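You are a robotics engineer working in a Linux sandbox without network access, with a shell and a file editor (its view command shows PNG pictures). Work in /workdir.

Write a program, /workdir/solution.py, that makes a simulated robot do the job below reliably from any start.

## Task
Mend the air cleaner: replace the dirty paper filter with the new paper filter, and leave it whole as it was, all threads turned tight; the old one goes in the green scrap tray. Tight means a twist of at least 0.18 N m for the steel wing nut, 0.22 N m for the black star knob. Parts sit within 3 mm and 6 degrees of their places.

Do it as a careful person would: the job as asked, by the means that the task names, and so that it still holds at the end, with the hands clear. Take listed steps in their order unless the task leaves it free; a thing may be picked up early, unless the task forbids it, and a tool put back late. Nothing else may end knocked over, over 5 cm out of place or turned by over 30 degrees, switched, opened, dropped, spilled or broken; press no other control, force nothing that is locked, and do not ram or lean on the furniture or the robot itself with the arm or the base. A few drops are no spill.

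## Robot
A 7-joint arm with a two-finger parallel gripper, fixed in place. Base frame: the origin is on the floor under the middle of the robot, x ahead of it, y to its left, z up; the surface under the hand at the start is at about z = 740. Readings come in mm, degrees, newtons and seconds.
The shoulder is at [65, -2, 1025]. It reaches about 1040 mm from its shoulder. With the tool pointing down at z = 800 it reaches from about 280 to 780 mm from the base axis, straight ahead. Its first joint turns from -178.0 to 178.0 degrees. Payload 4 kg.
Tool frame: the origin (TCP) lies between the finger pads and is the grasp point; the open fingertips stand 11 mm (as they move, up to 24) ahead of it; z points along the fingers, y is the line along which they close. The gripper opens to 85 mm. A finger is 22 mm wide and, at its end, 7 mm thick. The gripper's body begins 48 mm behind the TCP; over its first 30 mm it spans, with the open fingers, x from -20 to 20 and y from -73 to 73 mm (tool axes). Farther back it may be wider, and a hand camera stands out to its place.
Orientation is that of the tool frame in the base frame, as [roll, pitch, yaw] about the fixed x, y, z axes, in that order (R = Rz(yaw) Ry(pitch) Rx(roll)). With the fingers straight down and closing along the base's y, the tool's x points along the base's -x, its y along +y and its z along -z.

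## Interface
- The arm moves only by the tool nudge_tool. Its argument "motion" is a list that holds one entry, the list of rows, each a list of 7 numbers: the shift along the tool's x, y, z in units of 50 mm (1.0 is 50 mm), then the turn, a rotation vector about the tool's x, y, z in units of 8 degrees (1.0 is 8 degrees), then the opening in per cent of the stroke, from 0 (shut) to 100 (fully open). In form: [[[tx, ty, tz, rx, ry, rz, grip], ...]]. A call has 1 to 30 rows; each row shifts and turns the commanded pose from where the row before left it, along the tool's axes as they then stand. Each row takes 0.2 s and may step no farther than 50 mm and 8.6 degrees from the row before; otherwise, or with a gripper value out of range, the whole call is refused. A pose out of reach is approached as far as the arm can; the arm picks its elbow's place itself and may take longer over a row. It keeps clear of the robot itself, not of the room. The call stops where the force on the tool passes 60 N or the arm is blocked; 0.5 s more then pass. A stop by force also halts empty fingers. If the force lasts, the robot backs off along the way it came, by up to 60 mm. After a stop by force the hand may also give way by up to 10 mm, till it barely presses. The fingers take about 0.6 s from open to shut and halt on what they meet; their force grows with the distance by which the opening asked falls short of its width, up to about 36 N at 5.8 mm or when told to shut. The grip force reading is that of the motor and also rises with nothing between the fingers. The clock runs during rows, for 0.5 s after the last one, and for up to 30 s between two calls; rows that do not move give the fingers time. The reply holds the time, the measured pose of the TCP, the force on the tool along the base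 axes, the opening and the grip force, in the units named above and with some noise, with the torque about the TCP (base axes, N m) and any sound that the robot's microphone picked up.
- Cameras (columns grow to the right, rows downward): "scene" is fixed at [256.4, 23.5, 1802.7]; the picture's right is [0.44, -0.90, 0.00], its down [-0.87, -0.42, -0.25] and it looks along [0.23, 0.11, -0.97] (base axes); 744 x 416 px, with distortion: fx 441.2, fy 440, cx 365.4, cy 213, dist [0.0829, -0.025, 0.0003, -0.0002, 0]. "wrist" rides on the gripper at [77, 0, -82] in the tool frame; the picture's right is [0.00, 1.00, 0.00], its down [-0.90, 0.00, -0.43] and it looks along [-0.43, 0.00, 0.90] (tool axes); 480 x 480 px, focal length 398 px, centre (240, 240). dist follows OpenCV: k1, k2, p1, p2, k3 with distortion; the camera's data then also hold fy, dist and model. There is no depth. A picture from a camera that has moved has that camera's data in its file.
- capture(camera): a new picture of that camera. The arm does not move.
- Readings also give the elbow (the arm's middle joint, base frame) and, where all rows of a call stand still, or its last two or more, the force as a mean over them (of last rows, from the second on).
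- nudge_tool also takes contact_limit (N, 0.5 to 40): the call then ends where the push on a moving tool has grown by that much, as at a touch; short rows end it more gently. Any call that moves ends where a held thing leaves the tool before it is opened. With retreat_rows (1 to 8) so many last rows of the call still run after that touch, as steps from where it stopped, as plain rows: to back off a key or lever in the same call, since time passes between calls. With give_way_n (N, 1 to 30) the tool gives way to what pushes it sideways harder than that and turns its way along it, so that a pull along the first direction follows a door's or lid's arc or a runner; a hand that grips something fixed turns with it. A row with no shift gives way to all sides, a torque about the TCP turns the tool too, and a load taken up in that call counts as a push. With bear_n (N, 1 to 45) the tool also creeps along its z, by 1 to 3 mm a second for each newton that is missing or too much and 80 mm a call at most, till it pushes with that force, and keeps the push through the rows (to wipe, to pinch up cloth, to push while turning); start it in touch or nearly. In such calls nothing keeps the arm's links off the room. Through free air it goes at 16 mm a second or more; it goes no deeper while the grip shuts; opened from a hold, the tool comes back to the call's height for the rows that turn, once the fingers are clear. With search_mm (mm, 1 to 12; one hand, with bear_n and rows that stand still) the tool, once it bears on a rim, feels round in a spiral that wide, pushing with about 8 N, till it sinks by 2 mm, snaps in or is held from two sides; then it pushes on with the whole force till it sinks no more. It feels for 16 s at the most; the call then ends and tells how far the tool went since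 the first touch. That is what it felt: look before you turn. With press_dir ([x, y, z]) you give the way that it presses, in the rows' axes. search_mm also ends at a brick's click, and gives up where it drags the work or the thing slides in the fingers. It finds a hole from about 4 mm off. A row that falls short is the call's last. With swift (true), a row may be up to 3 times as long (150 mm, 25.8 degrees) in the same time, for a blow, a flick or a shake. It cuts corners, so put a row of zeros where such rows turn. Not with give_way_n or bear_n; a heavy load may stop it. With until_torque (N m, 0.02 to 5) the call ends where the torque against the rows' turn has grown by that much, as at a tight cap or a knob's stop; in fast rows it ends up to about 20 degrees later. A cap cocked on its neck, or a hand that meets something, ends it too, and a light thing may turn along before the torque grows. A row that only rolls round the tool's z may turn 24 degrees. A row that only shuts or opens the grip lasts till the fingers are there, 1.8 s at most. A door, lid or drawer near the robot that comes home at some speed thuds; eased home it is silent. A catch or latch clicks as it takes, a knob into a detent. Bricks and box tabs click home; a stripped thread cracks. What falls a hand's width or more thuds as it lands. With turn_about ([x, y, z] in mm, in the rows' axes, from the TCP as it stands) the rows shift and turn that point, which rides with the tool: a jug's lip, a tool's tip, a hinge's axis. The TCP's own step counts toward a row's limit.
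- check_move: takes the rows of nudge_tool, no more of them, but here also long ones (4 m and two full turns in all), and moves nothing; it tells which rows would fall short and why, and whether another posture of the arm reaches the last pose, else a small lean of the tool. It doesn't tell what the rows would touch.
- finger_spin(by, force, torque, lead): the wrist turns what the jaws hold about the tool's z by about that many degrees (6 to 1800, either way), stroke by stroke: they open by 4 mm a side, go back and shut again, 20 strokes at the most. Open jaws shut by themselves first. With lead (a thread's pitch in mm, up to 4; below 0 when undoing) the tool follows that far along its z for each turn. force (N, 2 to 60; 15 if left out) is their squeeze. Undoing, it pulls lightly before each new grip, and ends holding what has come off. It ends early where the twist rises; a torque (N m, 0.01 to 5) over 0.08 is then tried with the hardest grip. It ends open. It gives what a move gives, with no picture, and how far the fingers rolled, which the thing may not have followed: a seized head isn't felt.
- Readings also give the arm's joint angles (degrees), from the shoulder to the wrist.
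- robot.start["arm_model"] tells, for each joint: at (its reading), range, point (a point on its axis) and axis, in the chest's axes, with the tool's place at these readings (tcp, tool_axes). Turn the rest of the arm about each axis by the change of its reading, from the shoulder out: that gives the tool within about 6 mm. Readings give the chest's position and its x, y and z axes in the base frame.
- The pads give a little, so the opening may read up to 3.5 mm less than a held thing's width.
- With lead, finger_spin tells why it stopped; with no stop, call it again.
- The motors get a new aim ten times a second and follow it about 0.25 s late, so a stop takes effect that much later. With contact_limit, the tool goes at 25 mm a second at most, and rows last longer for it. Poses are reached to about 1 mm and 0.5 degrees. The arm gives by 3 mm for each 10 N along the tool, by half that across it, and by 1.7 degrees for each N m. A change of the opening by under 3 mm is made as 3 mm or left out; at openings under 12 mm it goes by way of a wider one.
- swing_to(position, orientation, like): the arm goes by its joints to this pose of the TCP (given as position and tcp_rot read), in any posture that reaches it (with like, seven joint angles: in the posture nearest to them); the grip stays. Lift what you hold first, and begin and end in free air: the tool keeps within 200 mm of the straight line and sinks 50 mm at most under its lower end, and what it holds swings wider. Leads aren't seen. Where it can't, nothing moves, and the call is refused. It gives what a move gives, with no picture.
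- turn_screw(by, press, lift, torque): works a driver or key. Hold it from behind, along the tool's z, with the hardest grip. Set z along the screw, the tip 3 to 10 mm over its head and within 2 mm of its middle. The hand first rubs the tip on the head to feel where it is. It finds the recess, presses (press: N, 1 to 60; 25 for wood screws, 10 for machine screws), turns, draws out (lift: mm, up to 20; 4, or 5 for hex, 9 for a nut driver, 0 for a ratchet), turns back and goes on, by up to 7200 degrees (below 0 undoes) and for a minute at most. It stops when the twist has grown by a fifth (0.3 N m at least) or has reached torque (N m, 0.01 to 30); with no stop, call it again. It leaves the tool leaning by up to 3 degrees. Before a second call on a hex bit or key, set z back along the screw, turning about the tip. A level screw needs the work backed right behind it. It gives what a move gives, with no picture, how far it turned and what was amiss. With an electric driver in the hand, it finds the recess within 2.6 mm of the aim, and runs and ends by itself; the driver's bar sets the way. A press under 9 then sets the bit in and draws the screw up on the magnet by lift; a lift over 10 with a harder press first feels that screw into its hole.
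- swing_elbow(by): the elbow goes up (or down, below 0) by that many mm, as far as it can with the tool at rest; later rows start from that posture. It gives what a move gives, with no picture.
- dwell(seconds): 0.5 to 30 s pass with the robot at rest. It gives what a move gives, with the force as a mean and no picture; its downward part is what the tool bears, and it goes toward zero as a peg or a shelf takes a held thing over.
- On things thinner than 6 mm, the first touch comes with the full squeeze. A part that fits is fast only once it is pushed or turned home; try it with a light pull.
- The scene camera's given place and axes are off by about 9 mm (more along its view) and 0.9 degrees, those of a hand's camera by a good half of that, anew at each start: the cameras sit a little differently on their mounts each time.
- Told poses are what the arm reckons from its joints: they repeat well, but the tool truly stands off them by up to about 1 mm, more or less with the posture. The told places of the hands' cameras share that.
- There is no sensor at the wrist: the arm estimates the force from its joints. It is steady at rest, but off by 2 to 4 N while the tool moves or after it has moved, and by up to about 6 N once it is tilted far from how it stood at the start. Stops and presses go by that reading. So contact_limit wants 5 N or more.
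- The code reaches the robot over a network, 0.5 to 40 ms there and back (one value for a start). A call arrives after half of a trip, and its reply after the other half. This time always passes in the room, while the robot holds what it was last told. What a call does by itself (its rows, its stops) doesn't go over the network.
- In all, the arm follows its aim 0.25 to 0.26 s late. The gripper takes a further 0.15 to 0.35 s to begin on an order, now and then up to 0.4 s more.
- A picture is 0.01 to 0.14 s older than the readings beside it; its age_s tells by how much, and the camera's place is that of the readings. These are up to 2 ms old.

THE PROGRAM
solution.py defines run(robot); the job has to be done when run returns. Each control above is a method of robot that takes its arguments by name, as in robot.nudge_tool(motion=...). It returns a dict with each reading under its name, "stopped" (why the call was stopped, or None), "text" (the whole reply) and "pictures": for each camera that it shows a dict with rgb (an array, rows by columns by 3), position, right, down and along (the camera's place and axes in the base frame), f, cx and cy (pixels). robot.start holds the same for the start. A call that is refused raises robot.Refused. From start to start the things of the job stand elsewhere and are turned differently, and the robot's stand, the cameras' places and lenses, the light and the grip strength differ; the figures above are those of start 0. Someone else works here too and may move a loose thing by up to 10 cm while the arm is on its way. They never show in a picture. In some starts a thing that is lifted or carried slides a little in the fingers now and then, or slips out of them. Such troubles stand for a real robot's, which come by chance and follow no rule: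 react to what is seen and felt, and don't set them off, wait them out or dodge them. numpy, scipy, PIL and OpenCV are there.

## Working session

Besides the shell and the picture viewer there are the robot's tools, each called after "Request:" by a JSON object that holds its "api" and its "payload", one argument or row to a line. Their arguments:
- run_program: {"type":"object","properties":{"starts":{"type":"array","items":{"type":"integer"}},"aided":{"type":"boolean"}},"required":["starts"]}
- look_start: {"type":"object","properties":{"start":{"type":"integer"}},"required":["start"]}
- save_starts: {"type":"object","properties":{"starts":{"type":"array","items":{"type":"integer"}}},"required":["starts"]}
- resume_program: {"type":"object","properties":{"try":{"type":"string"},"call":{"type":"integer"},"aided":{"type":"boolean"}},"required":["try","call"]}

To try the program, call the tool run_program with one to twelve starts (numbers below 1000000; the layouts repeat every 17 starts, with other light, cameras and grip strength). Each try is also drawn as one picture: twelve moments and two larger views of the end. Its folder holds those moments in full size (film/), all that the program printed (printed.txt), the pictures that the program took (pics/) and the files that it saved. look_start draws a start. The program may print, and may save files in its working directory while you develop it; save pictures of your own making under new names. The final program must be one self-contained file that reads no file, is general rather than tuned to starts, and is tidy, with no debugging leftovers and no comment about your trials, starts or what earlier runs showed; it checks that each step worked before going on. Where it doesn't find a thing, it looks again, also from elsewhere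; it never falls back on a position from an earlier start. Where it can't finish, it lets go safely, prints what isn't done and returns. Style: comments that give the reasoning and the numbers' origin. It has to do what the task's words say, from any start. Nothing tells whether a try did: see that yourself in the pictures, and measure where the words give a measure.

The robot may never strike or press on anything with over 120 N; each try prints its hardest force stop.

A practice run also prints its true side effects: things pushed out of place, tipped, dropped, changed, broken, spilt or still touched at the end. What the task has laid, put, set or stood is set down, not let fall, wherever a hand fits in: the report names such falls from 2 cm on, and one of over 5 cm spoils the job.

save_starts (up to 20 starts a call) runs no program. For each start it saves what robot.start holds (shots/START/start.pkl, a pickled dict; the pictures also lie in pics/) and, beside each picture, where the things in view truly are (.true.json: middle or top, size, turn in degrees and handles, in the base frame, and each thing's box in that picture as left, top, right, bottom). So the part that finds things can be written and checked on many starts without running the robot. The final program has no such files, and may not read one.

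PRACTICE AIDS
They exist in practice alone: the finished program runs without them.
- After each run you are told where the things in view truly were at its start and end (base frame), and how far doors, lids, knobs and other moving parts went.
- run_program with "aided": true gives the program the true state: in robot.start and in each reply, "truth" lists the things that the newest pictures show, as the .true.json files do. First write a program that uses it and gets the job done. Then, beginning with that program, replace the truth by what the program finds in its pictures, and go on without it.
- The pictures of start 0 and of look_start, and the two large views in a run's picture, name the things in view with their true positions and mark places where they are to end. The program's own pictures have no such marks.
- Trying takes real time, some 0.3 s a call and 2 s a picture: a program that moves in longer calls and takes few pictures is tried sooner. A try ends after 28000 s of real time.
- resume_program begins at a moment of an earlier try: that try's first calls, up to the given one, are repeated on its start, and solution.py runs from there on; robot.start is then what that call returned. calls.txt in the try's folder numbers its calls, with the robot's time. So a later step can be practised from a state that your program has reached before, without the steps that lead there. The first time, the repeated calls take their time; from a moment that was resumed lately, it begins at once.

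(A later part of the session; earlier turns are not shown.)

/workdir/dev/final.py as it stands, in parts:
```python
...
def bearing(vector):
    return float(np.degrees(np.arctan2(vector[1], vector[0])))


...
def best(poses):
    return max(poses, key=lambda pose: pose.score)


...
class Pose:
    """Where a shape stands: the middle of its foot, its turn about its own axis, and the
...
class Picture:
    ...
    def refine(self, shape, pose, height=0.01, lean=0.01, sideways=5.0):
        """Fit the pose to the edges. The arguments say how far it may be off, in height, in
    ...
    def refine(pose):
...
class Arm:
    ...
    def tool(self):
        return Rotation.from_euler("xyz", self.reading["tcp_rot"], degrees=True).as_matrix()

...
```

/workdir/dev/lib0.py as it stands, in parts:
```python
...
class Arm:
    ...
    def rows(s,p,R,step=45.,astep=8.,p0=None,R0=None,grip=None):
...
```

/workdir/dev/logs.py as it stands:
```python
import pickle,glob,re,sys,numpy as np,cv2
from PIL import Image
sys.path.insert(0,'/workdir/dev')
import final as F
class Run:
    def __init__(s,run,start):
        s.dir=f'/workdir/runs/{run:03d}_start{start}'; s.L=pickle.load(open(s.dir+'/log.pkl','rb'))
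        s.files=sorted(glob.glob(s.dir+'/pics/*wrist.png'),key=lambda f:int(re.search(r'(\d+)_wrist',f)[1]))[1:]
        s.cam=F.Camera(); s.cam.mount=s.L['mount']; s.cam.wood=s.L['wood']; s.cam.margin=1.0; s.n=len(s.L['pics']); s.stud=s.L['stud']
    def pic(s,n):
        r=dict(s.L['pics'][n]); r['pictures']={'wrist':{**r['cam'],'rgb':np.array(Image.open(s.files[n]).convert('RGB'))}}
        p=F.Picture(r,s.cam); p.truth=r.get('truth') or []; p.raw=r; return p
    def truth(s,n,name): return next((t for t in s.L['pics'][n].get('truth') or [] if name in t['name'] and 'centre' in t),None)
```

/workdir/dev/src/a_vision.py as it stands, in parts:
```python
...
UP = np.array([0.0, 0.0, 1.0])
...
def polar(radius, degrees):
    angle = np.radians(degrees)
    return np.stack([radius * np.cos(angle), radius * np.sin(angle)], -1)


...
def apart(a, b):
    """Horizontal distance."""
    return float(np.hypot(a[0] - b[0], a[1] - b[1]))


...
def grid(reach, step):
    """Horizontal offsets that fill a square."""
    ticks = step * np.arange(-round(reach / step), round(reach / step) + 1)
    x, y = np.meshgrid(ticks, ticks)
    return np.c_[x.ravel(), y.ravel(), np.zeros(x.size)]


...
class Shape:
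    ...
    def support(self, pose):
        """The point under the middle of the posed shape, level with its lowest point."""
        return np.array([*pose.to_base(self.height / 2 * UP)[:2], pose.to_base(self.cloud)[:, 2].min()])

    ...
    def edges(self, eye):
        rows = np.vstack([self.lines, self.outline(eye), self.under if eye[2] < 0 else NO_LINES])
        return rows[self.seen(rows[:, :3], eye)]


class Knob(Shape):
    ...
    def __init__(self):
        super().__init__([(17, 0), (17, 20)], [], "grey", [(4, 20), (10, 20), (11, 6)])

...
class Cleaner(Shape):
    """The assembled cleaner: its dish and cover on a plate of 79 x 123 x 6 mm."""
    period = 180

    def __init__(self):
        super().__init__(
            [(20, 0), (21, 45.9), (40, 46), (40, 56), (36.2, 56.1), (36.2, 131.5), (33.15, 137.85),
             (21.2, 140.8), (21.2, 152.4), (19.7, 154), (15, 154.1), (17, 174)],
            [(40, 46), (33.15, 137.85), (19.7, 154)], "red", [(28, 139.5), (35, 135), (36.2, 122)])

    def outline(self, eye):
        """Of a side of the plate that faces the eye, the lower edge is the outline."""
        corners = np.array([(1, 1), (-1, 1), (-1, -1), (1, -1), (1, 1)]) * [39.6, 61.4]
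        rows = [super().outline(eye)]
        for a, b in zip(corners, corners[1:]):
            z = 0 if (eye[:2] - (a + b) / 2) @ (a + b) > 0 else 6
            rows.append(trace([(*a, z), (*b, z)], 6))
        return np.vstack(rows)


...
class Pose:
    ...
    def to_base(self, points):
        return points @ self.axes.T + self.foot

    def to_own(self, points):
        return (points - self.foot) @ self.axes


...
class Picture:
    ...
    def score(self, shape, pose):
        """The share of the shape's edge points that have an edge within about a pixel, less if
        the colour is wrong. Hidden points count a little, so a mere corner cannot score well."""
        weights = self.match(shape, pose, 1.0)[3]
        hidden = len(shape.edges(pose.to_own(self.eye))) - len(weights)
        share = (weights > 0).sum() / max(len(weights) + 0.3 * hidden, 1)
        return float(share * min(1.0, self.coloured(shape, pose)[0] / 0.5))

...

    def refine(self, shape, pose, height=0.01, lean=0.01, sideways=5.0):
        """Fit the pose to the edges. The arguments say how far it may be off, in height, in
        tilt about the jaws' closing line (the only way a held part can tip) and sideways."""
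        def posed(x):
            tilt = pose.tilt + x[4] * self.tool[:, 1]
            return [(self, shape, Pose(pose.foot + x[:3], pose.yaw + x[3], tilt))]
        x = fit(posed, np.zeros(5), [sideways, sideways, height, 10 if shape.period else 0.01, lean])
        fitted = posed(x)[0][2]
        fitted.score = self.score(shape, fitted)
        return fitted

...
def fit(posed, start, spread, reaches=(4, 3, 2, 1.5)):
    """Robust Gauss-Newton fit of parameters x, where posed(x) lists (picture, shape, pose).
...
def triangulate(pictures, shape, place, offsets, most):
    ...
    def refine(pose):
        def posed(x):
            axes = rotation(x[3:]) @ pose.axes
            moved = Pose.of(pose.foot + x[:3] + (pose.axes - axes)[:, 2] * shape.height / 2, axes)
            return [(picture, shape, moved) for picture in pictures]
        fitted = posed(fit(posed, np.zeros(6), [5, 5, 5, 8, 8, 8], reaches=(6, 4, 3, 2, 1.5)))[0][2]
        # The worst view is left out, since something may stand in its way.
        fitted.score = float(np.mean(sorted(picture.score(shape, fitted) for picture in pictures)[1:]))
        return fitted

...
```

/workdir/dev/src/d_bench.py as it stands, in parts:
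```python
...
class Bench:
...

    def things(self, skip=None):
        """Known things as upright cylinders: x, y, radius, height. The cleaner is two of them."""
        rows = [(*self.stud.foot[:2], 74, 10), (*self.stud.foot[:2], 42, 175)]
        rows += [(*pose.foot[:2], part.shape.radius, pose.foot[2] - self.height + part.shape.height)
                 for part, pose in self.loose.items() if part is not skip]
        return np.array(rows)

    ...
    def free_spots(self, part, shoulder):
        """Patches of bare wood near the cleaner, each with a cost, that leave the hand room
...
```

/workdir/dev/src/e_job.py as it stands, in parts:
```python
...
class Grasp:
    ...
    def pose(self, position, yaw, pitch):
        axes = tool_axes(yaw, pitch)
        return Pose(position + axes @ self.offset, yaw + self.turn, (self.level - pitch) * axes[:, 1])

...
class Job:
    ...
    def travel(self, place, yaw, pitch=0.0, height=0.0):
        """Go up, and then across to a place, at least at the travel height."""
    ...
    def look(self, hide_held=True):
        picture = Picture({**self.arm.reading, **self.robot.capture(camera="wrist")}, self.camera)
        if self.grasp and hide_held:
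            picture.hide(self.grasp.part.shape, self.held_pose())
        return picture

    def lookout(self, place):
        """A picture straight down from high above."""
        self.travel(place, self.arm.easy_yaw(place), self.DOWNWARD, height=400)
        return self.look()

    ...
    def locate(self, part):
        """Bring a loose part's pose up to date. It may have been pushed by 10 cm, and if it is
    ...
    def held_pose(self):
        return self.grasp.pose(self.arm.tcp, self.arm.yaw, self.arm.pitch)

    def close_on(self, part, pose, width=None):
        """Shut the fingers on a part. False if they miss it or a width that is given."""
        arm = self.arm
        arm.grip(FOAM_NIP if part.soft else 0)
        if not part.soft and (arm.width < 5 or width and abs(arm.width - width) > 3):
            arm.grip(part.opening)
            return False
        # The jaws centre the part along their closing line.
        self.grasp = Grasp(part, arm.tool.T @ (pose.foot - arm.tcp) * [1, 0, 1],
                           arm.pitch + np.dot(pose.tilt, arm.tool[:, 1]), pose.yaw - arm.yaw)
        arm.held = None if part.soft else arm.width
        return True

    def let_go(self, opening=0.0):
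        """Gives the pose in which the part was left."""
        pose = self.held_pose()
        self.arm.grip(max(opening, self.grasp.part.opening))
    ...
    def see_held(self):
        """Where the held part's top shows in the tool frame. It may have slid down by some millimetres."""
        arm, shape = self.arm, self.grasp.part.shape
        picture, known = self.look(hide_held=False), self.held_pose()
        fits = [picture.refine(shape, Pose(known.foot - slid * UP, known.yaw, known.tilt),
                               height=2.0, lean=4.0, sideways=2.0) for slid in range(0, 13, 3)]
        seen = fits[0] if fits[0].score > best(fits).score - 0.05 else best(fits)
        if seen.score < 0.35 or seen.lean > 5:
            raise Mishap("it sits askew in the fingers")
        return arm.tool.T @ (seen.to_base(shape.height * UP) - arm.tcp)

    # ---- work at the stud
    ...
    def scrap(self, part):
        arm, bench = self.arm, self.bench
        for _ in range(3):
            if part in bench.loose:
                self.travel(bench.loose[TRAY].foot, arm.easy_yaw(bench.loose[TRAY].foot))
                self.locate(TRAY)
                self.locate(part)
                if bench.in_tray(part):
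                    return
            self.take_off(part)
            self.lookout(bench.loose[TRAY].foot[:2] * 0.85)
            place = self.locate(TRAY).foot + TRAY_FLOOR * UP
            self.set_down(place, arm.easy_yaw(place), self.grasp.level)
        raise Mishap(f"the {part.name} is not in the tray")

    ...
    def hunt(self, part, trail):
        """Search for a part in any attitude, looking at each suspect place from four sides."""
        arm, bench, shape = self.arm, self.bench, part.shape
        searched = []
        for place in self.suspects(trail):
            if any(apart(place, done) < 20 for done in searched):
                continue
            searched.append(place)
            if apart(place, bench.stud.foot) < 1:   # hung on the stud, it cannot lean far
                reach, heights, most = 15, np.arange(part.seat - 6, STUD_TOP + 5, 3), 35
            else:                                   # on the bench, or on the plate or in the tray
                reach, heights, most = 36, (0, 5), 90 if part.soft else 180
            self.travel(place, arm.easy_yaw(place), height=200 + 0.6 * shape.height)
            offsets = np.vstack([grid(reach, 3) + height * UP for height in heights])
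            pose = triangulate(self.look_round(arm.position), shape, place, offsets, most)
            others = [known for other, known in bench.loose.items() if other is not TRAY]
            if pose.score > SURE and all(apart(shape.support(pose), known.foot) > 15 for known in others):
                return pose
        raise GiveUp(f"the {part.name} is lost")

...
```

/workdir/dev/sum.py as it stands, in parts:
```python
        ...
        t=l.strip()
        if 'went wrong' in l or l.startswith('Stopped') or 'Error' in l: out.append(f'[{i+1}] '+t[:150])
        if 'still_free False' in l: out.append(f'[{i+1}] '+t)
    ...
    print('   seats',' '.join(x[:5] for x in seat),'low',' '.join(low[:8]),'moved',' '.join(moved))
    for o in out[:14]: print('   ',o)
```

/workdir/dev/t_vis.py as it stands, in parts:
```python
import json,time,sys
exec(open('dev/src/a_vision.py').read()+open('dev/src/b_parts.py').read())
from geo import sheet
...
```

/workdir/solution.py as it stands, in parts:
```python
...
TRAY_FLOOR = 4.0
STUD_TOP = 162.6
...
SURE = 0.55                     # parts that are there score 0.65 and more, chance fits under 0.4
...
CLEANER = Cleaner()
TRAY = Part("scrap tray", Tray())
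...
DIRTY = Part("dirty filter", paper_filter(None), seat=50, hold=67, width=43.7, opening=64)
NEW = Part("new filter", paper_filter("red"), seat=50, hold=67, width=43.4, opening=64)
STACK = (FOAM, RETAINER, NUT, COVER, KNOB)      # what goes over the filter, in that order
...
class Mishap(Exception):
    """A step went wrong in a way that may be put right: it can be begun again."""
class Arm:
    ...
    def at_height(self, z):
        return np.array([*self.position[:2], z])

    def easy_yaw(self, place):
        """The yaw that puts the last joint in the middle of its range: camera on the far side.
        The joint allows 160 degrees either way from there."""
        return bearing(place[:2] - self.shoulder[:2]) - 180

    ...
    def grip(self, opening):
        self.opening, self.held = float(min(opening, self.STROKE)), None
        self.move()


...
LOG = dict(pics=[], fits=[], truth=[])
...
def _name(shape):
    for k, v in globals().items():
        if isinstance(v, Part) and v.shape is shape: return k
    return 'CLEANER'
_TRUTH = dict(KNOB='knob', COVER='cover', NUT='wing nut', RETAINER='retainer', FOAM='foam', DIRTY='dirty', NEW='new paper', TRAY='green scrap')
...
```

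View /workdir/pics/m.png

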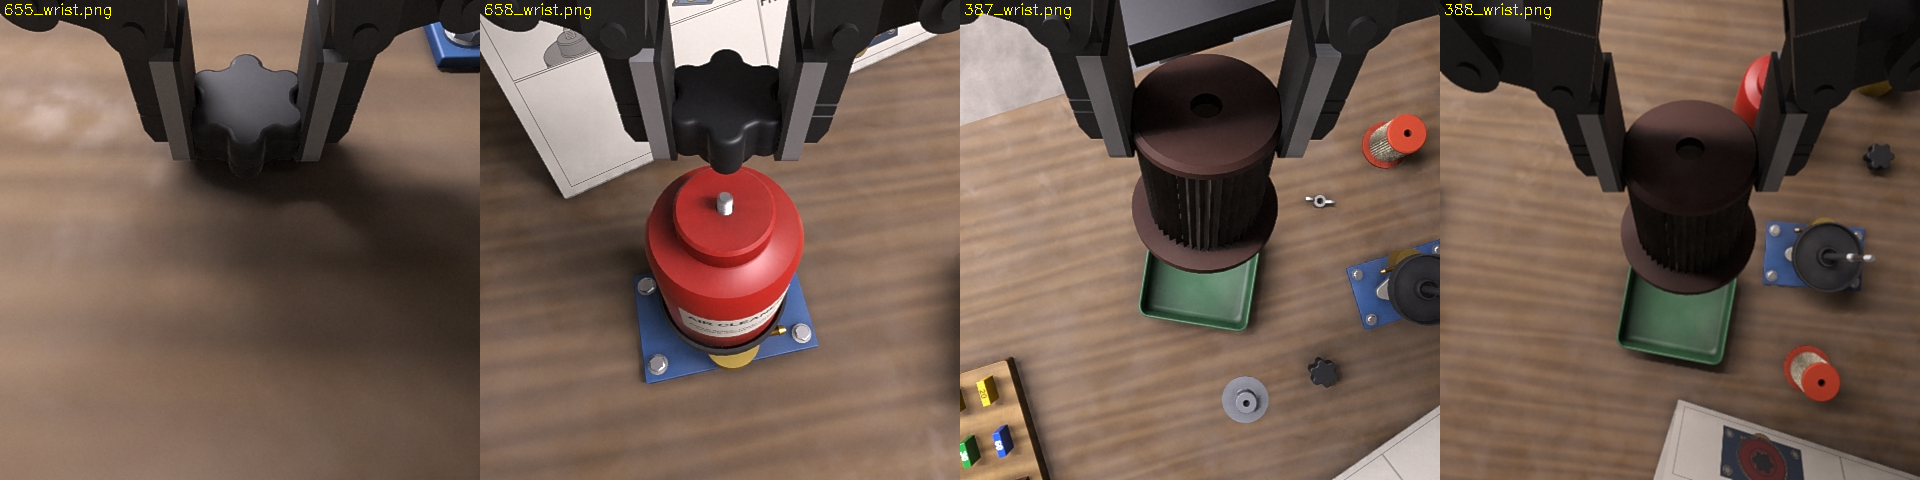

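```bash
cd /workdir/dev; cat > t_tmp.py <<'EOF'
from logs import *
for run,s in ((20,7),(20,10),(18,0),(18,4),(18,11)):
    R=Run(run,s); print(run,s,[int(p['joint angles'][2]) for p in R.L['pics'][::4]], 'min elbow z',min(p['elbow'][2] for p in R.L['pics']))
# in-hand fits with and without lean
for run,s in ((20,7),(20,10),(18,0),(18,4),(18,5),(18,11)):
    R=Run(run,s); out=[]
    for n,r in enumerate(R.L['pics']):
        g=r['grasp']
        if not g or g[0]=='FOAM' or abs(g[3])>1: continue
        p=R.pic(n)
        if abs(p.tool[2,2])<0.99: continue
        part=getattr(F,g[0]); sh=part.shape; yaw=F.bearing(p.tool[:,1])-90
        known=F.Pose(p.tcp+p.tool@g[1],yaw+g[2])
        fits=[p.refine(sh,F.Pose(known.foot-d*F.UP,known.yaw),height=2.,sideways=2.) for d in (0,-3,3,6,9,12)]
        seen=fits[0] if fits[0].score>F.best(fits).score-.05 else F.best(fits)
        d=p.tool.T@(seen.foot-known.foot); t=R.truth(n,{'KNOB':'knob','COVER':'cover','NUT':'wing nut','RETAINER':'retainer','DIRTY':'dirty','NEW':'new paper'}[g[0]])
        tr=p.tool.T@(np.array([*t['centre'][:2],t['foot_top_z'][0]])-known.foot) if t else np.zeros(3)*np.nan
        out.append((g[0],n,d[0],d[2],seen.score,tr[0],tr[2]))
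    for nm in ('KNOB','COVER','NUT','RETAINER','DIRTY','NEW'):
        print(run,s,nm[:4],' | '.join('%.1f %.1f S%.2f T%.0f,%.0f'%x[2:] for x in out if x[0]==nm)[:215])
EOF
python t_tmp.py
```

```text
20 7 [-1, -22, -23, 0, 21, 20, -14, -12, 19, 20, 20, -14, -13, -14, -1, -21, -14, -18, -4, -4, -47, -14, -14, -13, -12, -5, 29, 1, 5, -16, -68, -19, -41, -74, -73, -47] min elbow z 1234.9
20 10 [-1, -20, -23, -2, 22, 23, -5, -6, 23, 22, 21, -7, -6, -6, 0, -1, -4, -4, -7, 0, -30, -18, -18, -8, -7, 18, -6, -16, -21, 6, -6, -24, -24, 1] min elbow z 1207.9
18 0 [9, -9, 10, 9, 34, 19, -11, -5, -9, 22, 29, 30, -16, -3, -7, -7, 0, -9, 0, -13, -8, -2, -8, -10, -3, -45, -15, -15, -16, -11, -7, -8, -30, -30, 0] min elbow z 1284.1
18 4 [8, -14, -2, 20, 23, 23, -1, 0, -6, 20, 20, 22, -11, -3, -1, -2, 3, -2, 0, -7, -3, 1, -2, -2, -5, -34, -18, -21, -26, -24, -17, -19, -44, -46, -44] min elbow z 1225.9
18 11 [8, -11, 5, 13, 37, 35, -17, 5, 1, 28, 36, 33, 31, 0, 0, -12, -1, 6, 0, -7, -2, 2, -5, 0, 4, -4, -10, -3, -36, -11, -10, -11, -6, -2, 0, -24, -25, 0] min elbow z 1280.9
20 7 KNOB 0.9 0.1 S0.81 T1,-0 | 0.5 -0.5 S0.72 T-0,-0 | -1.3 -1.9 S0.81 T-1,-2 | 0.5 -0.5 S0.79 T-0,-0 | -0.6 0.2 S0.81 T-1,-0
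20 7 COVE -0.3 0.1 S0.67 T0,-0 | 0.2 -0.2 S0.69 T0,-0 | 0.4 -0.1 S0.64 T-0,0
20 7 NUT 0.7 1.2 S0.89 T-0,0 | -0.5 0.5 S0.83 T-1,-0 | -0.8 0.1 S0.83 T-1,0
20 7 RETA -0.4 0.2 S0.82 T-1,0 | 0.1 -0.2 S0.83 T-1,-0 | -0.2 -0.2 S0.75 T-0,0
20 7 DIRT 
20 7 NEW -0.2 0.1 S0.88 T0,-0 | 0.2 0.1 S0.87 T-1,0
20 10 KNOB -0.2 -2.1 S0.83 T-0,-2 | -0.9 0.9 S0.72 T-0,-0 | -1.5 0.8 S0.87 T-1,-0
20 10 COVE -1.1 0.4 S0.83 T-1,0 | 0.0 -0.1 S0.86 T0,-0 | 0.4 -0.1 S0.86 T0,-0 | 0.2 -0.3 S0.84 T0,-0
20 10 NUT 0.5 0.8 S0.86 T1,0 | -0.2 0.2 S0.84 T-0,-0 | -0.9 0.9 S0.81 T-0,-1
20 10 RETA 1.2 -1.5 S0.78 T-0,-0 | 0.0 -0.1 S0.82 T-0,-0 | 0.3 -0.8 S0.77 T-0,0
20 10 DIRT 
20 10 NEW 
18 0 KNOB 0.1 -0.0 S0.86 T-0,-1 | 0.3 0.4 S0.88 T-0,-1 | -0.4 1.6 S0.90 T1,0 | 1.1 -0.8 S0.88 T1,-1 | -0.8 1.1 S0.80 T0,-0 | -1.0 0.0 S0.86 T-1,-0 | -0.0 0.2 S0.88 T-0,-0
18 0 COVE -0.2 -0.4 S0.84 T0,-0 | -0.2 0.2 S0.87 T-0,-0 | 0.1 -0.1 S0.85 T0,-0 | -0.2 0.5 S0.88 T-0,0 | 0.3 -0.2 S0.87 T0,-0 | 0.1 -0.0 S0.84 T0,-0 | 0.6 -0.1 S0.84 T1,-0
18 0 NUT 0.5 -0.6 S0.78 T0,0 | 0.7 -0.6 S0.89 T0,-1 | 0.4 -0.2 S0.84 T1,-1 | 0.3 0.0 S0.85 T1,-0 | 0.1 -0.2 S0.85 T-0,-0 | -0.2 0.1 S0.82 T-1,-0 | -0.3 0.5 S0.79 T-1,0
18 0 RETA 0.2 -0.4 S0.69 T-0,-0 | -0.0 -0.6 S0.77 T-0,-1 | 0.4 -1.5 S0.81 T-0,-0 | 0.4 -0.9 S0.76 T-0,-1 | 0.3 -0.5 S0.84 T1,-0 | 1.4 -2.0 S0.76 T0,-0 | 0.5 -0.8 S0.66 T0,-1
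18 0 DIRT 0.1 -0.2 S0.84 T0,-1 | 0.3 -0.2 S0.87 T1,-1 | 0.2 -0.5 S0.89 T0,-0 | 0.4 -0.4 S0.88 T1,-0
18 0 NEW -0.0 -0.1 S0.92 T1,-1 | 0.0 -0.0 S0.86 T-0,-1 | -1.6 -0.1 S0.83 T-2,0
18 4 KNOB 0.9 -0.1 S0.89 T0,-0 | 0.2 0.5 S0.89 T0,-0 | 1.0 -0.0 S0.89 T0,0 | 0.9 -0.1 S0.88 T1,0 | 0.8 -1.1 S0.70 T0,-1 | -0.9 0.0 S0.89 T0,-1 | -0.6 0.3 S0.90 T-0,-1
18 4 COVE 0.0 -0.1 S0.80 T-0,-1 | -0.2 -0.4 S0.83 T-1,-1 | 0.1 -0.3 S0.83 T1,-0 | 0.1 -0.1 S0.83 T0,-1 | 0.1 0.0 S0.90 T0,-1 | 0.3 -0.2 S0.86 T1,-0 | 0.0 -0.5 S0.81 T-0,-1
18 4 NUT 1.5 -0.0 S0.75 T0,0 | 1.5 0.8 S0.82 T1,0 | 0.9 0.5 S0.81 T0,-0 | 1.0 1.0 S0.81 T0,0 | -0.1 0.0 S0.83 T-0,-1 | -0.8 -0.0 S0.79 T-1,-1 | -0.6 0.7 S0.78 T-0,0
18 4 RETA 0.1 -0.2 S0.62 T-0,-1 | 0.4 0.1 S0.75 T-0,-1 | -0.1 -0.1 S0.79 T-0,-0 | 0.4 -0.4 S0.81 T0,-0 | 0.2 -0.3 S0.80 T-0,-1 | 0.5 -1.0 S0.81 T0,-1 | 0.2 0.0 S0.56 T-1,-0
18 4 DIRT -0.0 -0.3 S0.80 T-0,-1 | 0.1 0.5 S0.83 T-0,-0 | -1.3 0.2 S0.83 T-2,0 | -1.1 -0.1 S0.86 T-1,0
18 4 NEW -0.1 0.0 S0.89 T-0,-1 | -0.0 0.2 S0.83 T-0,-0 | -0.2 -0.4 S0.83 T-1,-1
18 5 KNOB 0.8 0.4 S0.86 T1,1 | 1.0 0.9 S0.85 T1,1 | 1.0 -0.1 S0.86 T0,1 | 0.9 -0.1 S0.84 T0,1 | 0.9 -1.0 S0.83 T-1,0 | -0.2 0.0 S0.87 T0,0 | 0.2 -0.0 S0.87 T0,0
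18 5 COVE 0.5 -0.5 S0.82 T-0,0 | 0.5 -0.3 S0.87 T-0,1 | 0.6 -0.1 S0.87 T-0,0 | 0.8 -0.6 S0.88 T0,0 | 0.6 -0.6 S0.86 T-0,0 | 0.9 -0.4 S0.60 T1,1 | 0.3 -0.3 S0.71 T0,1
18 5 NUT 1.8 -0.4 S0.77 T-0,1 | 1.4 0.0 S0.87 T1,1 | 1.0 0.0 S0.85 T-0,1 | 1.2 -0.0 S0.89 T0,1 | 0.3 -0.3 S0.87 T-1,0 | 0.4 0.2 S0.88 T0,1 | 1.2 0.2 S0.77 T1,2
18 5 RETA 0.0 -0.7 S0.62 T-0,0 | 0.4 -0.4 S0.79 T-0,1 | 0.6 -2.1 S0.77 T-1,0 | 0.5 -1.0 S0.83 T-1,-0 | 0.4 -0.4 S0.87 T-0,0 | 0.5 -0.3 S0.82 T-0,0 | 0.9 -0.2 S0.72 T-0,1
18 5 DIRT -0.1 -0.4 S0.84 T-1,0 | -0.1 -0.3 S0.89 T-0,0 | -0.5 -0.4 S0.85 T-1,1 | -0.5 -0.2 S0.89 T-0,0
18 5 NEW 0.4 -0.6 S0.92 T-0,0 | -0.3 -0.0 S0.82 T-1,0 | 0.2 -0.5 S0.83 T-0,0
18 11 KNOB 0.2 0.5 S0.89 T0,-1 | -0.3 0.8 S0.87 T-0,-1 | 0.1 0.2 S0.88 T1,-1 | 0.2 0.4 S0.88 T1,-1 | 0.4 -0.6 S0.81 T0,-2 | 0.2 0.2 S0.87 T0,-2 | -0.4 0.2 S0.87 T-0,-2
18 11 COVE 0.1 -0.0 S0.83 T0,-2 | -0.2 -0.2 S0.86 T-0,-2 | -0.5 -0.2 S0.89 T0,-1 | -0.4 -0.2 S0.88 T0,-1 | 0.2 -0.1 S0.89 T1,-2 | 0.9 0.3 S0.81 T2,-2 | 0.7 -0.0 S0.86 T1,-2
18 11 NUT 0.7 0.1 S0.74 T0,-0 | -0.2 0.6 S0.88 T-0,-1 | 0.2 1.0 S0.83 T-0,-1 | 0.1 1.1 S0.87 T1,-0 | 0.1 -0.2 S0.85 T1,-2 | 0.8 -0.4 S0.87 T-0,-2 | -0.2 0.3 S0.78 T-1,-2
18 11 RETA 0.3 -0.5 S0.64 T0,-2 | -0.1 -0.0 S0.76 T1,-2 | -0.5 -0.1 S0.84 T-1,-1 | 0.0 -0.8 S0.84 T-1,-1 | 0.3 -0.5 S0.84 T1,-2 | 0.3 -0.4 S0.83 T0,-3 | 0.7 -0.4 S0.73 T1,-2
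18 11 DIRT -0.1 0.0 S0.85 T1,-2 | 0.1 -0.2 S0.83 T1,-1 | 0.2 -0.1 S0.83 T0,-2 | -0.0 -0.4 S0.81 T0,-1
18 11 NEW 0.4 -0.3 S0.91 T1,-2 | 0.3 -0.4 S0.85 T1,-2 | 0.4 -0.5 S0.83 T1,-2
```

```bash
cd /workdir; python - <<'E'
def sub(p,*pairs):
    s=open(p).read()
    for a,b in pairs:
        assert s.count(a)==1,(a,s.count(a))
        s=s.replace(a,b)
    open(p,'w').write(s)
sub('dev/src/a_vision.py',
('''    def refine(self, shape, pose, height=0.01, lean=0.01, sideways=5.0):
        """Fit the pose to the edges. The arguments say how far it may be off, in height, in
        tilt about the jaws' closing line (the only way a held part can tip) and sideways."""
        def posed(x):
            tilt = pose.tilt + x[4] * self.tool[:, 1]
            return [(self, shape, Pose(pose.foot + x[:3], pose.yaw + x[3], tilt))]
        x = fit(posed, np.zeros(5), [sideways, sideways, height, 10 if shape.period else 0.01, lean])
''','''    def refine(self, shape, pose, height=0.01, sideways=5.0):
        """Fit the pose to the edges. The arguments say how far it may be off in height and sideways."""
        def posed(x):
            return [(self, shape, Pose(pose.foot + x[:3], pose.yaw + x[3], pose.tilt))]
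        x = fit(posed, np.zeros(4), [sideways, sideways, height, 10 if shape.period else 0.01])
'''),
('''super().__init__([(17, 0), (17, 20)], [], "grey",''','''super().__init__([(10, 0), (10, 6.2), (17, 6.3), (17, 19.3), (12, 20)], [], "grey",'''),
('''        # The worst view is left out, since something may stand in its way.
        fitted.score = float(np.mean(sorted(picture.score(shape, fitted) for picture in pictures)[1:]))
''','''        # The worst view is left out, since something may stand in its way. A pose that had to
        # leave its support counts for less: upside down in mid-air, the knob looks just the same.
        lifted = abs(shape.support(fitted)[2] - shape.support(pose)[2])
        scores = sorted(picture.score(shape, fitted) for picture in pictures)
        fitted.score = float(np.mean(scores[1:]) - 0.03 * max(lifted - 2, 0))
'''))
sub('dev/src/d_bench.py',
('''    def things(self, skip=None):''','''    def floor(self, points):
        """The height of what lies under points: the cleaner's plate, the tray's floor or the bench."""
        on_plate = (abs(self.stud.to_own(points)[:, :2]) < CLEANER.PLATE).all(1)
        in_tray = (abs(self.loose[TRAY].to_own(points)[:, :2]) < 58).all(1)
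        return 6.0 * on_plate + TRAY_FLOOR * in_tray

    def things(self, skip=None):'''))
sub('dev/src/a_vision.py',
('''    """The assembled cleaner: its dish and cover on a plate of 79 x 123 x 6 mm."""
    period = 180
''','''    """The assembled cleaner: its dish and cover on a plate that is 6 mm thick."""
    period = 180
    PLATE = (39.6, 61.4)        # half its sides
'''),('''(1, -1), (1, 1)]) * [39.6, 61.4]''','''(1, -1), (1, 1)]) * self.PLATE'''))
sub('dev/src/e_job.py',
('''        """Where the held part's top shows in the tool frame. It may have slid down by some millimetres."""
        arm, shape = self.arm, self.grasp.part.shape
        picture, known = self.look(hide_held=False), self.held_pose()
        fits = [picture.refine(shape, Pose(known.foot - slid * UP, known.yaw, known.tilt),
                               height=2.0, lean=4.0, sideways=2.0) for slid in range(0, 13, 3)]
        seen = fits[0] if fits[0].score > best(fits).score - 0.05 else best(fits)
        if seen.score < 0.35 or seen.lean > 5:
            raise Mishap("it sits askew in the fingers")
        return arm.tool.T @ (seen.to_base(shape.height * UP) - arm.tcp)
''','''        """Where the held part's foot shows in the tool frame; it may have slid by some millimetres.
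        If it is not made out, it is taken to sit as it was gripped."""
        picture, known = self.look(hide_held=False), self.held_pose()
        fits = [picture.refine(self.grasp.part.shape, Pose(known.foot - slid * UP, known.yaw), height=2.0, sideways=2.0)
                for slid in (0, -3, 3, 6, 9, 12)]
        seen = fits[0] if fits[0].score > best(fits).score - 0.05 else best(fits)
        return picture.tool.T @ ((seen if seen.score > SURE else known).foot - picture.tcp)
'''),
('''            self.lookout(bench.loose[TRAY].foot[:2] * 0.85)
            place = self.locate(TRAY).foot + TRAY_FLOOR * UP
''','''            # From 150 mm short of the tray, the camera sees all of it past the held filter.
            place = bench.loose[TRAY].foot
            self.lookout(place[:2] + polar(150, arm.easy_yaw(place)))
            place = self.locate(TRAY).foot + TRAY_FLOOR * UP
'''),
('''        arm.held = None
        if self.grasp and arm.width > 5:
            part = self.grasp.part
            spots = bench.free_spots(part, arm.shoulder)
            high = arm.at_height(bench.height + STUD_TOP + 30 + part.shape.height)
''','''        arm.grip(arm.opening)       # after a slip, the fingers are still on their way
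        if self.grasp and arm.width > 5:
            part = self.grasp.part
            spots = bench.free_spots(part, arm.shoulder)
            high = arm.at_height(max(arm.position[2], bench.height + STUD_TOP + 45 + part.shape.height))
'''),
('''            if apart(place, bench.stud.foot) < 1:   # hung on the stud, it cannot lean far
                reach, heights, most = 15, np.arange(part.seat - 6, STUD_TOP + 5, 3), 35
            else:                                   # on the bench, or on the plate or in the tray
                reach, heights, most = 36, (0, 5), 90 if part.soft else 180
            self.travel(place, arm.easy_yaw(place), height=200 + 0.6 * shape.height)
            offsets = np.vstack([grid(reach, 3) + height * UP for height in heights])
''','''            if apart(place, bench.stud.foot) < 1:
                # Hung on the stud, it may be at any height, but cannot lean far.
                offsets = np.vstack([grid(15, 3) + z * UP for z in np.arange(part.seat - 6, STUD_TOP + 5, 3)])
                most = 35
            else:
                offsets = grid(36, 3) + bench.floor(place + grid(36, 3))[:, None] * UP
                most = 90 if part.soft else 180     # the foam's two ends are alike
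            self.travel(place, arm.easy_yaw(place), height=200 + 0.6 * shape.height)
'''))
E
cat > dev/x_drop.py <<'EOF'

import random
_P, _CAP = 0.4, 6000
class _Dropper:
    def __init__(s, robot):
        s.robot, s.start, s.Refused = robot, robot.start, robot.Refused
        s.rng = random.Random(int(sum(robot.start['position']) * 10) + _SEED); s.g = None; s.left = 1e9; s.count = 0
    def __getattr__(s, n): return getattr(s.robot, n)
    def nudge_tool(s, motion, **k):
        job = LOG.get('job'); g = job and job.grasp; rows = motion[0]
        if g is not s.g:
            s.g = g; s.left = s.rng.uniform(30, 480) if g and s.rng.random() < _P and s.count < 6 and g.part.name in _PARTS else 1e9
        for i, r in enumerate(rows):
            s.left -= 50 * np.linalg.norm(r[:3])
            if s.left < 0:
                s.left = 1e9; s.count += 1
                wide = min(100, 100 * (job.arm.width + 14) / 85.3)
                k = {a: b for a, b in k.items() if a != 'contact_limit' or True}
                cut = rows[:max(i - 1, 0)] + [q[:6] + [wide] for q in rows[max(i - 1, 0):i + 2]]
                s.robot.nudge_tool(motion=[cut], **k)
                s.robot.nudge_tool(motion=[[[0] * 6 + [wide]] * 2])
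                x = s.robot.nudge_tool(motion=[[[0] * 6 + [r[6]]]])
                x['stopped'] = 'stopped in row 1: the held thing left the tool; the commanded pose is now the measured one'
                print('DROP', g.part.name, x['position'], [(t['centre'], t['foot_top_z'][0], t['tilt']) for t in x.get('truth') or [] if 'centre' in t and _TRUTH[_name(g.part.shape)] in t['name']])
                return x
        return s.robot.nudge_tool(motion=motion, **k)
_run2 = run
def run(robot): _run2(_Dropper(robot))
_SEED = 0
_PARTS = [p.name for p in (DIRTY, NEW, *STACK)]
EOF
dev/build.sh; cat dev/x_drop.py >> solution.py; sed -i "s/if 'went wrong' in l or/if 'went wrong' in l or l.startswith('DROP') or/; s/out\[:14\]/out[:int(__import__('os').environ.get('N',14))]/" dev/sum.py
```

```text
1545 dev/final.py
```

Request:
{"api": "run_program", "payload": {
  "starts": [0,2,3,5,8,12],
  "aided": true
}}

```text
start 0: the program ran to its end; ended at 2139 s after 1120 calls; force stops 0; side effects: none; picture: runs/021_start0/film.png
truly, at the start (base frame, mm): new paper filter middle [392.0, 158.0, 768.0], turned 170.0 degrees; red filter cover middle [550.0, 210.0, 842.0], turned -90.0 degrees; black star knob middle [550.0, 210.0, 904.0], turned -90.0 degrees; scrap top [435.0, -13.0, 744.0], turned -80.0 degrees
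truly, at the end (base frame, mm): red filter cover middle [550.0, 210.0, 842.0], turned -91.0 degrees; black star knob middle [550.0, 210.0, 904.0], turned 25.0 degrees; dirty paper filter middle [435.0, -11.0, 772.0], turned -114.0 degrees; air cleaner leaflet middle [857.0, 192.0, 873.0], turned -89.0 degrees; green scrap tray middle [435.0, -13.0, 757.0], turned -80.0 degrees
1.5] Tz -0.04 w 45.5 0.2 j7 -6  n7 
  > locate scrap tray t=2137
    #260 find TRAY [434.6, -11.8, 739.7] yaw 99.4 dtool [0.14, 0.19, -0.0] dyaw -0.0 S 1.00 T [435.0, -13.0] z740.0 y-80.0 t0
  > locate dirty filter t=2137
    #261 find DIRTY [433.8, -10.8, 743.7] yaw 335.1 dtool [0.24, -0.06, 0.0] dyaw 0.0 S 0.96 T [435.0, -11.0] z744.0 y-114.0 t0
. [572.6, 122.0, 1139.8] y-166.7 p-25 e [0.4, 0.4, 0.1] -0.1 F [-1.3, -0.5, 2.4] Tz 0.03 w 45.5 0.0 j7 -6  n7 
The air cleaner is mended.
                                                                                                                                                                                                                                                                                                                                                                                                                                                                                                                                                                                                                                                                                                                                                                                                                                                                                                                                                                                                                                                                                                                                                                                                                                                                                                                                                                                                                                                                                                                                                                                        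                                                                                                                                                                                                                                                                                                                                                                                                                                                                                        
END 2139.4

start 2: the program ran to its end; ended at 2141 s after 1228 calls; force stops 0; side effects: none; picture: runs/021_start2/film.png
truly, at the start (base frame, mm): new paper filter middle [624.0, 307.0, 768.0], turned -17.0 degrees; red filter cover middle [700.0, 210.0, 842.0], turned -90.0 degrees; black star knob middle [700.0, 210.0, 904.0], turned -90.0 degrees; scrap top [686.0, -22.0, 744.0], turned -101.0 degrees
truly, at the end (base frame, mm): new paper filter middle [701.0, 210.0, 818.0], turned 3.0 degrees; yellow foam sleeve middle [701.0, 210.0, 820.0], turned -87.0 degrees; grey filter retainer middle [700.0, 210.0, 852.0], turned -118.0 degrees; red filter cover middle [428.0, 102.0, 792.0], turned -38.0 degrees; steel wing nut middle [700.0, 210.0, 867.0], turned 47.0 degrees; black star knob middle [544.0, 237.0, 750.0], turned -82.0 degrees; dirty paper filter middle [689.0, -21.0, 772.0], turned 38.0 degrees; green scrap tray middle [686.0, -22.0, 757.0], turned -101.0 degrees
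  . [405.2, 82.7, 954.8] y-164.6 p0 e [-25.3, -20.7, -0.8] 70.2 F [0.3, 0.9, -1.2] Tz 0.04 w 85.3 0.0 j7 -61  n30 co=6.0 
  . [403.0, 83.0, 994.0] y-164.6 p0 e [-27.5, -20.4, -1.3] 70.2 F [1.2, -0.4, -0.8] Tz -0.02 w 85.3 0.0 j7 -64  n10 co=6.0 
  . [403.1, 82.9, 993.8] y-164.6 p0 e [-27.4, -20.5, -1.5] 70.2 F [1.1, -0.5, -0.9] Tz -0.02 w 85.3 0.1 j7 -64  n1 
Stopped: it went wrong too often. Not done: fit the cover; fit the star knob; see that the dirty filter is still in the tray.
                                                                                                                                                                                                                                                                                                                                                                                                                                                                                                                                                                                                                                                                                                                                                                                                                                                                                                                                                                                                                                                                                                                                                                                                                                                                                                                                                                                                                                                                                                                                                                                                                                                                                                                                                                                                                                                                                                                                                                                        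                                                                                        
END 2140.5

start 3: the program ran to its end; ended at 1886 s after 980 calls; force stops 0; side effects: none; picture: runs/021_start3/film.png
truly, at the start (base frame, mm): new paper filter middle [540.0, 297.0, 768.0], turned -77.0 degrees; red filter cover middle [550.0, 160.0, 842.0], turned -90.0 degrees; black star knob middle [550.0, 160.0, 904.0], turned -90.0 degrees; scrap top [521.0, -166.0, 744.0], turned -63.0 degrees; yellow fuse middle [519.0, -357.0, 762.0], turned -90.0 degrees; green scrap tray middle [521.0, -166.0, 757.0], turned -63.0 degrees; yellow fuse middle [519.0, -399.0, 762.0], turned -90.0 degrees; blue fuse middle [581.0, -357.0, 762.0], turned -90.0 degrees; blue fuse middle [519.0, -441.0, 762.0], turned -90.0 degrees; green fuse middle [581.0, -399.0, 762.0], turned -90.0 degrees; red fuse middle [519.0, -483.0, 762.0], turned -90.0 degrees; orange fuse middle [581.0, -441.0, 762.0], turned -90.0 degrees; brown relay middle [647.0, -360.0, 765.0], turned -90.0 degrees
truly, at the end (base frame, mm): red filter cover middle [550.0, 159.0, 842.0], turned -90.0 degrees; black star knob middle [550.0, 160.0, 904.0], turned 39.0 degrees; dirty paper filter middle [522.0, -165.0, 772.0], turned 175.0 degrees; scrap top [521.0, -167.0, 744.0], turned -63.0 degrees; air cleaner leaflet middle [827.0, 129.0, 873.0], turned -74.0 degrees
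 Tz 0.04 w 45.6 0.0 j7 12  n23 
  > locate scrap tray t=1884
    #204 find TRAY [521.8, -167.6, 739.8] yaw 116.1 dtool [1.29, 1.55, -0.0] dyaw 0.0 S 1.00 T [521.0, -167.0] z740.0 y-63.0 t0
  > locate dirty filter t=1884
    #205 find DIRTY [520.8, -165.1, 743.8] yaw 295.3 dtool [-0.07, 0.25, -0.0] dyaw -0.0 S 0.86 T [522.0, -165.0] z744.0 y175.0 t0
. [571.5, 122.3, 1139.9] y-166.6 p-25 e [-0.7, 0.7, 0.1] 0.0 F [-1.1, -1.3, -0.6] Tz 0.1 w 45.6 0.1 j7 3  n9 
The air cleaner is mended.
                                                                                                                                                                                                                                                                                                                                                                                                                                                                                                                                                                                                                                                                                                                                                                                                                                                                                                                                                                                                                                                                                                                                                                                                                                                                                                                                                                                                                                                                                                                                                                                                                                                                                                                                                                                                                                                                                                                                                                                        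                                                                                        
END 1886.3

start 5: the program ran to its end; ended at 974 s after 529 calls; force stops 0; side effects: ac old was dropped, not set down; picture: runs/021_start5/film.png
truly, at the start (base frame, mm): new paper filter middle [660.0, 111.0, 768.0], turned -125.0 degrees; red filter cover middle [550.0, 60.0, 842.0], turned -90.0 degrees; black star knob middle [550.0, 60.0, 904.0], turned -90.0 degrees; scrap top [610.0, -195.0, 744.0], turned -97.0 degrees
truly, at the end (base frame, mm): new paper filter middle [660.0, 111.0, 768.0], turned -125.0 degrees; yellow foam sleeve middle [390.0, 60.0, 766.0], turned -117.0 degrees; grey filter retainer middle [436.0, 161.0, 746.0], turned 115.0 degrees; red filter cover middle [450.0, 230.0, 792.0], turned -67.0 degrees; steel wing nut middle [450.0, -50.0, 748.0], turned -97.0 degrees; black star knob middle [601.0, 200.0, 750.0], turned -99.0 degrees; dirty paper filter middle [543.0, -36.0, 765.0], turned -3.0 degrees; scrap top [610.0, -195.0, 744.0], turned -97.0 degrees; green scrap tray middle [610.0, -195.0, 757.0], turned -97.0 degrees; yellow fuse middle [519.0, -457.0, 762.0], turned -90.0 degrees
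co=6.0 
  . [391.6, -119.1, 1027.4] y-287.3 p-65 e [-165.4, -121.5, 32.1] -70.2 F [1.1, 0.2, 1.7] Tz -0.24 w 64.0 0.1 j7 -175  n27 co=6.0 
  . [391.6, -119.1, 1027.4] y-287.3 p-65 e [-165.4, -121.5, 32.1] -70.2 F [1.1, 0.2, 1.8] Tz -0.23 w 84.8 0.0 j7 -175  n1 
Stopped: it went wrong too often. Not done: scrap the dirty filter; fit the new filter; fit the foam sleeve; fit the retainer; fit the wing nut; fit the cover; fit the star knob; see that the dirty filter is still in the tray.
                                                                                                                                                                                                                                                                                                                                                                                                                                                                                                                                                                                                                                                                                                                                                                                                                                                                                                                                                                                                                                                                                                                                                                                                                                                                                                                                                                                                                                                                                                                                                                                                                                                                                                                                                                                                                                                                                                                                                                                       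                                                                                         
END 973.8

start 8: the program ran to its end; ended at 1670 s after 882 calls; force stops 0; side effects: none; picture: runs/021_start8/film.png
truly, at the start (base frame, mm): new paper filter middle [419.0, 166.0, 768.0], turned 119.0 degrees; red filter cover middle [550.0, 110.0, 842.0], turned -90.0 degrees; black star knob middle [550.0, 110.0, 904.0], turned -90.0 degrees; scrap top [476.0, -75.0, 744.0], turned -57.0 degrees
truly, at the end (base frame, mm): red filter cover middle [551.0, 110.0, 842.0], turned -89.0 degrees; black star knob middle [704.0, 371.0, 750.0], turned 10.0 degrees; dirty paper filter middle [483.0, -68.0, 772.0], turned -112.0 degrees; air cleaner leaflet middle [874.0, 98.0, 873.0], turned -75.0 degrees; green scrap tray middle [476.0, -75.0, 757.0], turned -57.0 degrees
 . [676.4, 88.0, 880.9] y-174.7 p-10 e [-88.8, -87.6, -12.9] -93.1 F [-1.0, 1.3, -2.5] Tz -0.23 w 45.6 0.0 j7 -53  n30 co=6.0 
  . [661.9, 50.7, 970.5] y-174.7 p-10 e [-102.3, -124.6, -23.0] -93.1 F [-0.2, 0.4, -2.2] Tz 0.11 w 45.6 0.1 j7 -55  n25 co=6.0 
  . [662.0, 50.6, 971.2] y-174.7 p-10 e [-102.2, -124.7, -22.3] -93.1 F [-0.2, 0.2, -2.3] Tz 0.05 w 84.8 0.1 j7 -55  n1 
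Stopped: it went wrong too often. Not done: fit the star knob; see that the dirty filter is still in the tray.
                                                                                                                                                                                                                                                                                                                                                                                                                                                                                                                                                                                                                                                                                                                                                                                                                                                                                                                                                                                                                                                                                                                                                                                                                                                                                                                                                                                                                                                                                                                                                                                                                                                                                                                                                                                                                                                                                                                                                                                                                                                                                
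END 1669.8

start 12: the program ran to its end; ended at 305 s after 164 calls; force stops 0; side effects: none; picture: runs/021_start12/film.png
truly, at the start (base frame, mm): new paper filter middle [516.0, 384.0, 768.0], turned -41.0 degrees; red filter cover middle [550.0, 210.0, 842.0], turned -90.0 degrees; black star knob middle [550.0, 210.0, 904.0], turned -90.0 degrees
truly, at the end (base frame, mm): new paper filter middle [516.0, 384.0, 768.0], turned -41.0 degrees; red filter cover middle [550.0, 210.0, 842.0], turned -90.0 degrees; black star knob middle [673.0, 15.0, 750.0], turned -45.0 degrees; scrap top [482.0, -91.0, 744.0], turned -115.0 degrees; green scrap tray middle [482.0, -91.0, 757.0], turned -115.0 degrees
 co=6.0 
  . [163.8, 51.7, 994.5] y-288.5 p0 e [-0.1, -0.2, -0.3] 72.4 F [0.5, 0.6, -1.7] Tz 0.03 w 84.5 0.0 j7 -51  n1 
Stopped: the hand has no place in reach for the star knob. Not done: take off the star knob; take off the cover; take off the wing nut; take off the retainer; take off the foam sleeve; scrap the dirty filter; fit the new filter; fit the foam sleeve; fit the retainer; fit the wing nut; fit the cover; fit the star knob; see that the dirty filter is still in the tray.
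                                                                                                                                                                                                                                                                                                                                                                                                                                                                                                                                                                                                                                                                                                                                                                                                                                                                                                                                                                                                                                                                                                                                                                                                                                                                                                                                                                                                                                                                                                                                                                                                                                                                                                                                                                                                                                                                                                                                                                                                                                                                                
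END 304.6
```

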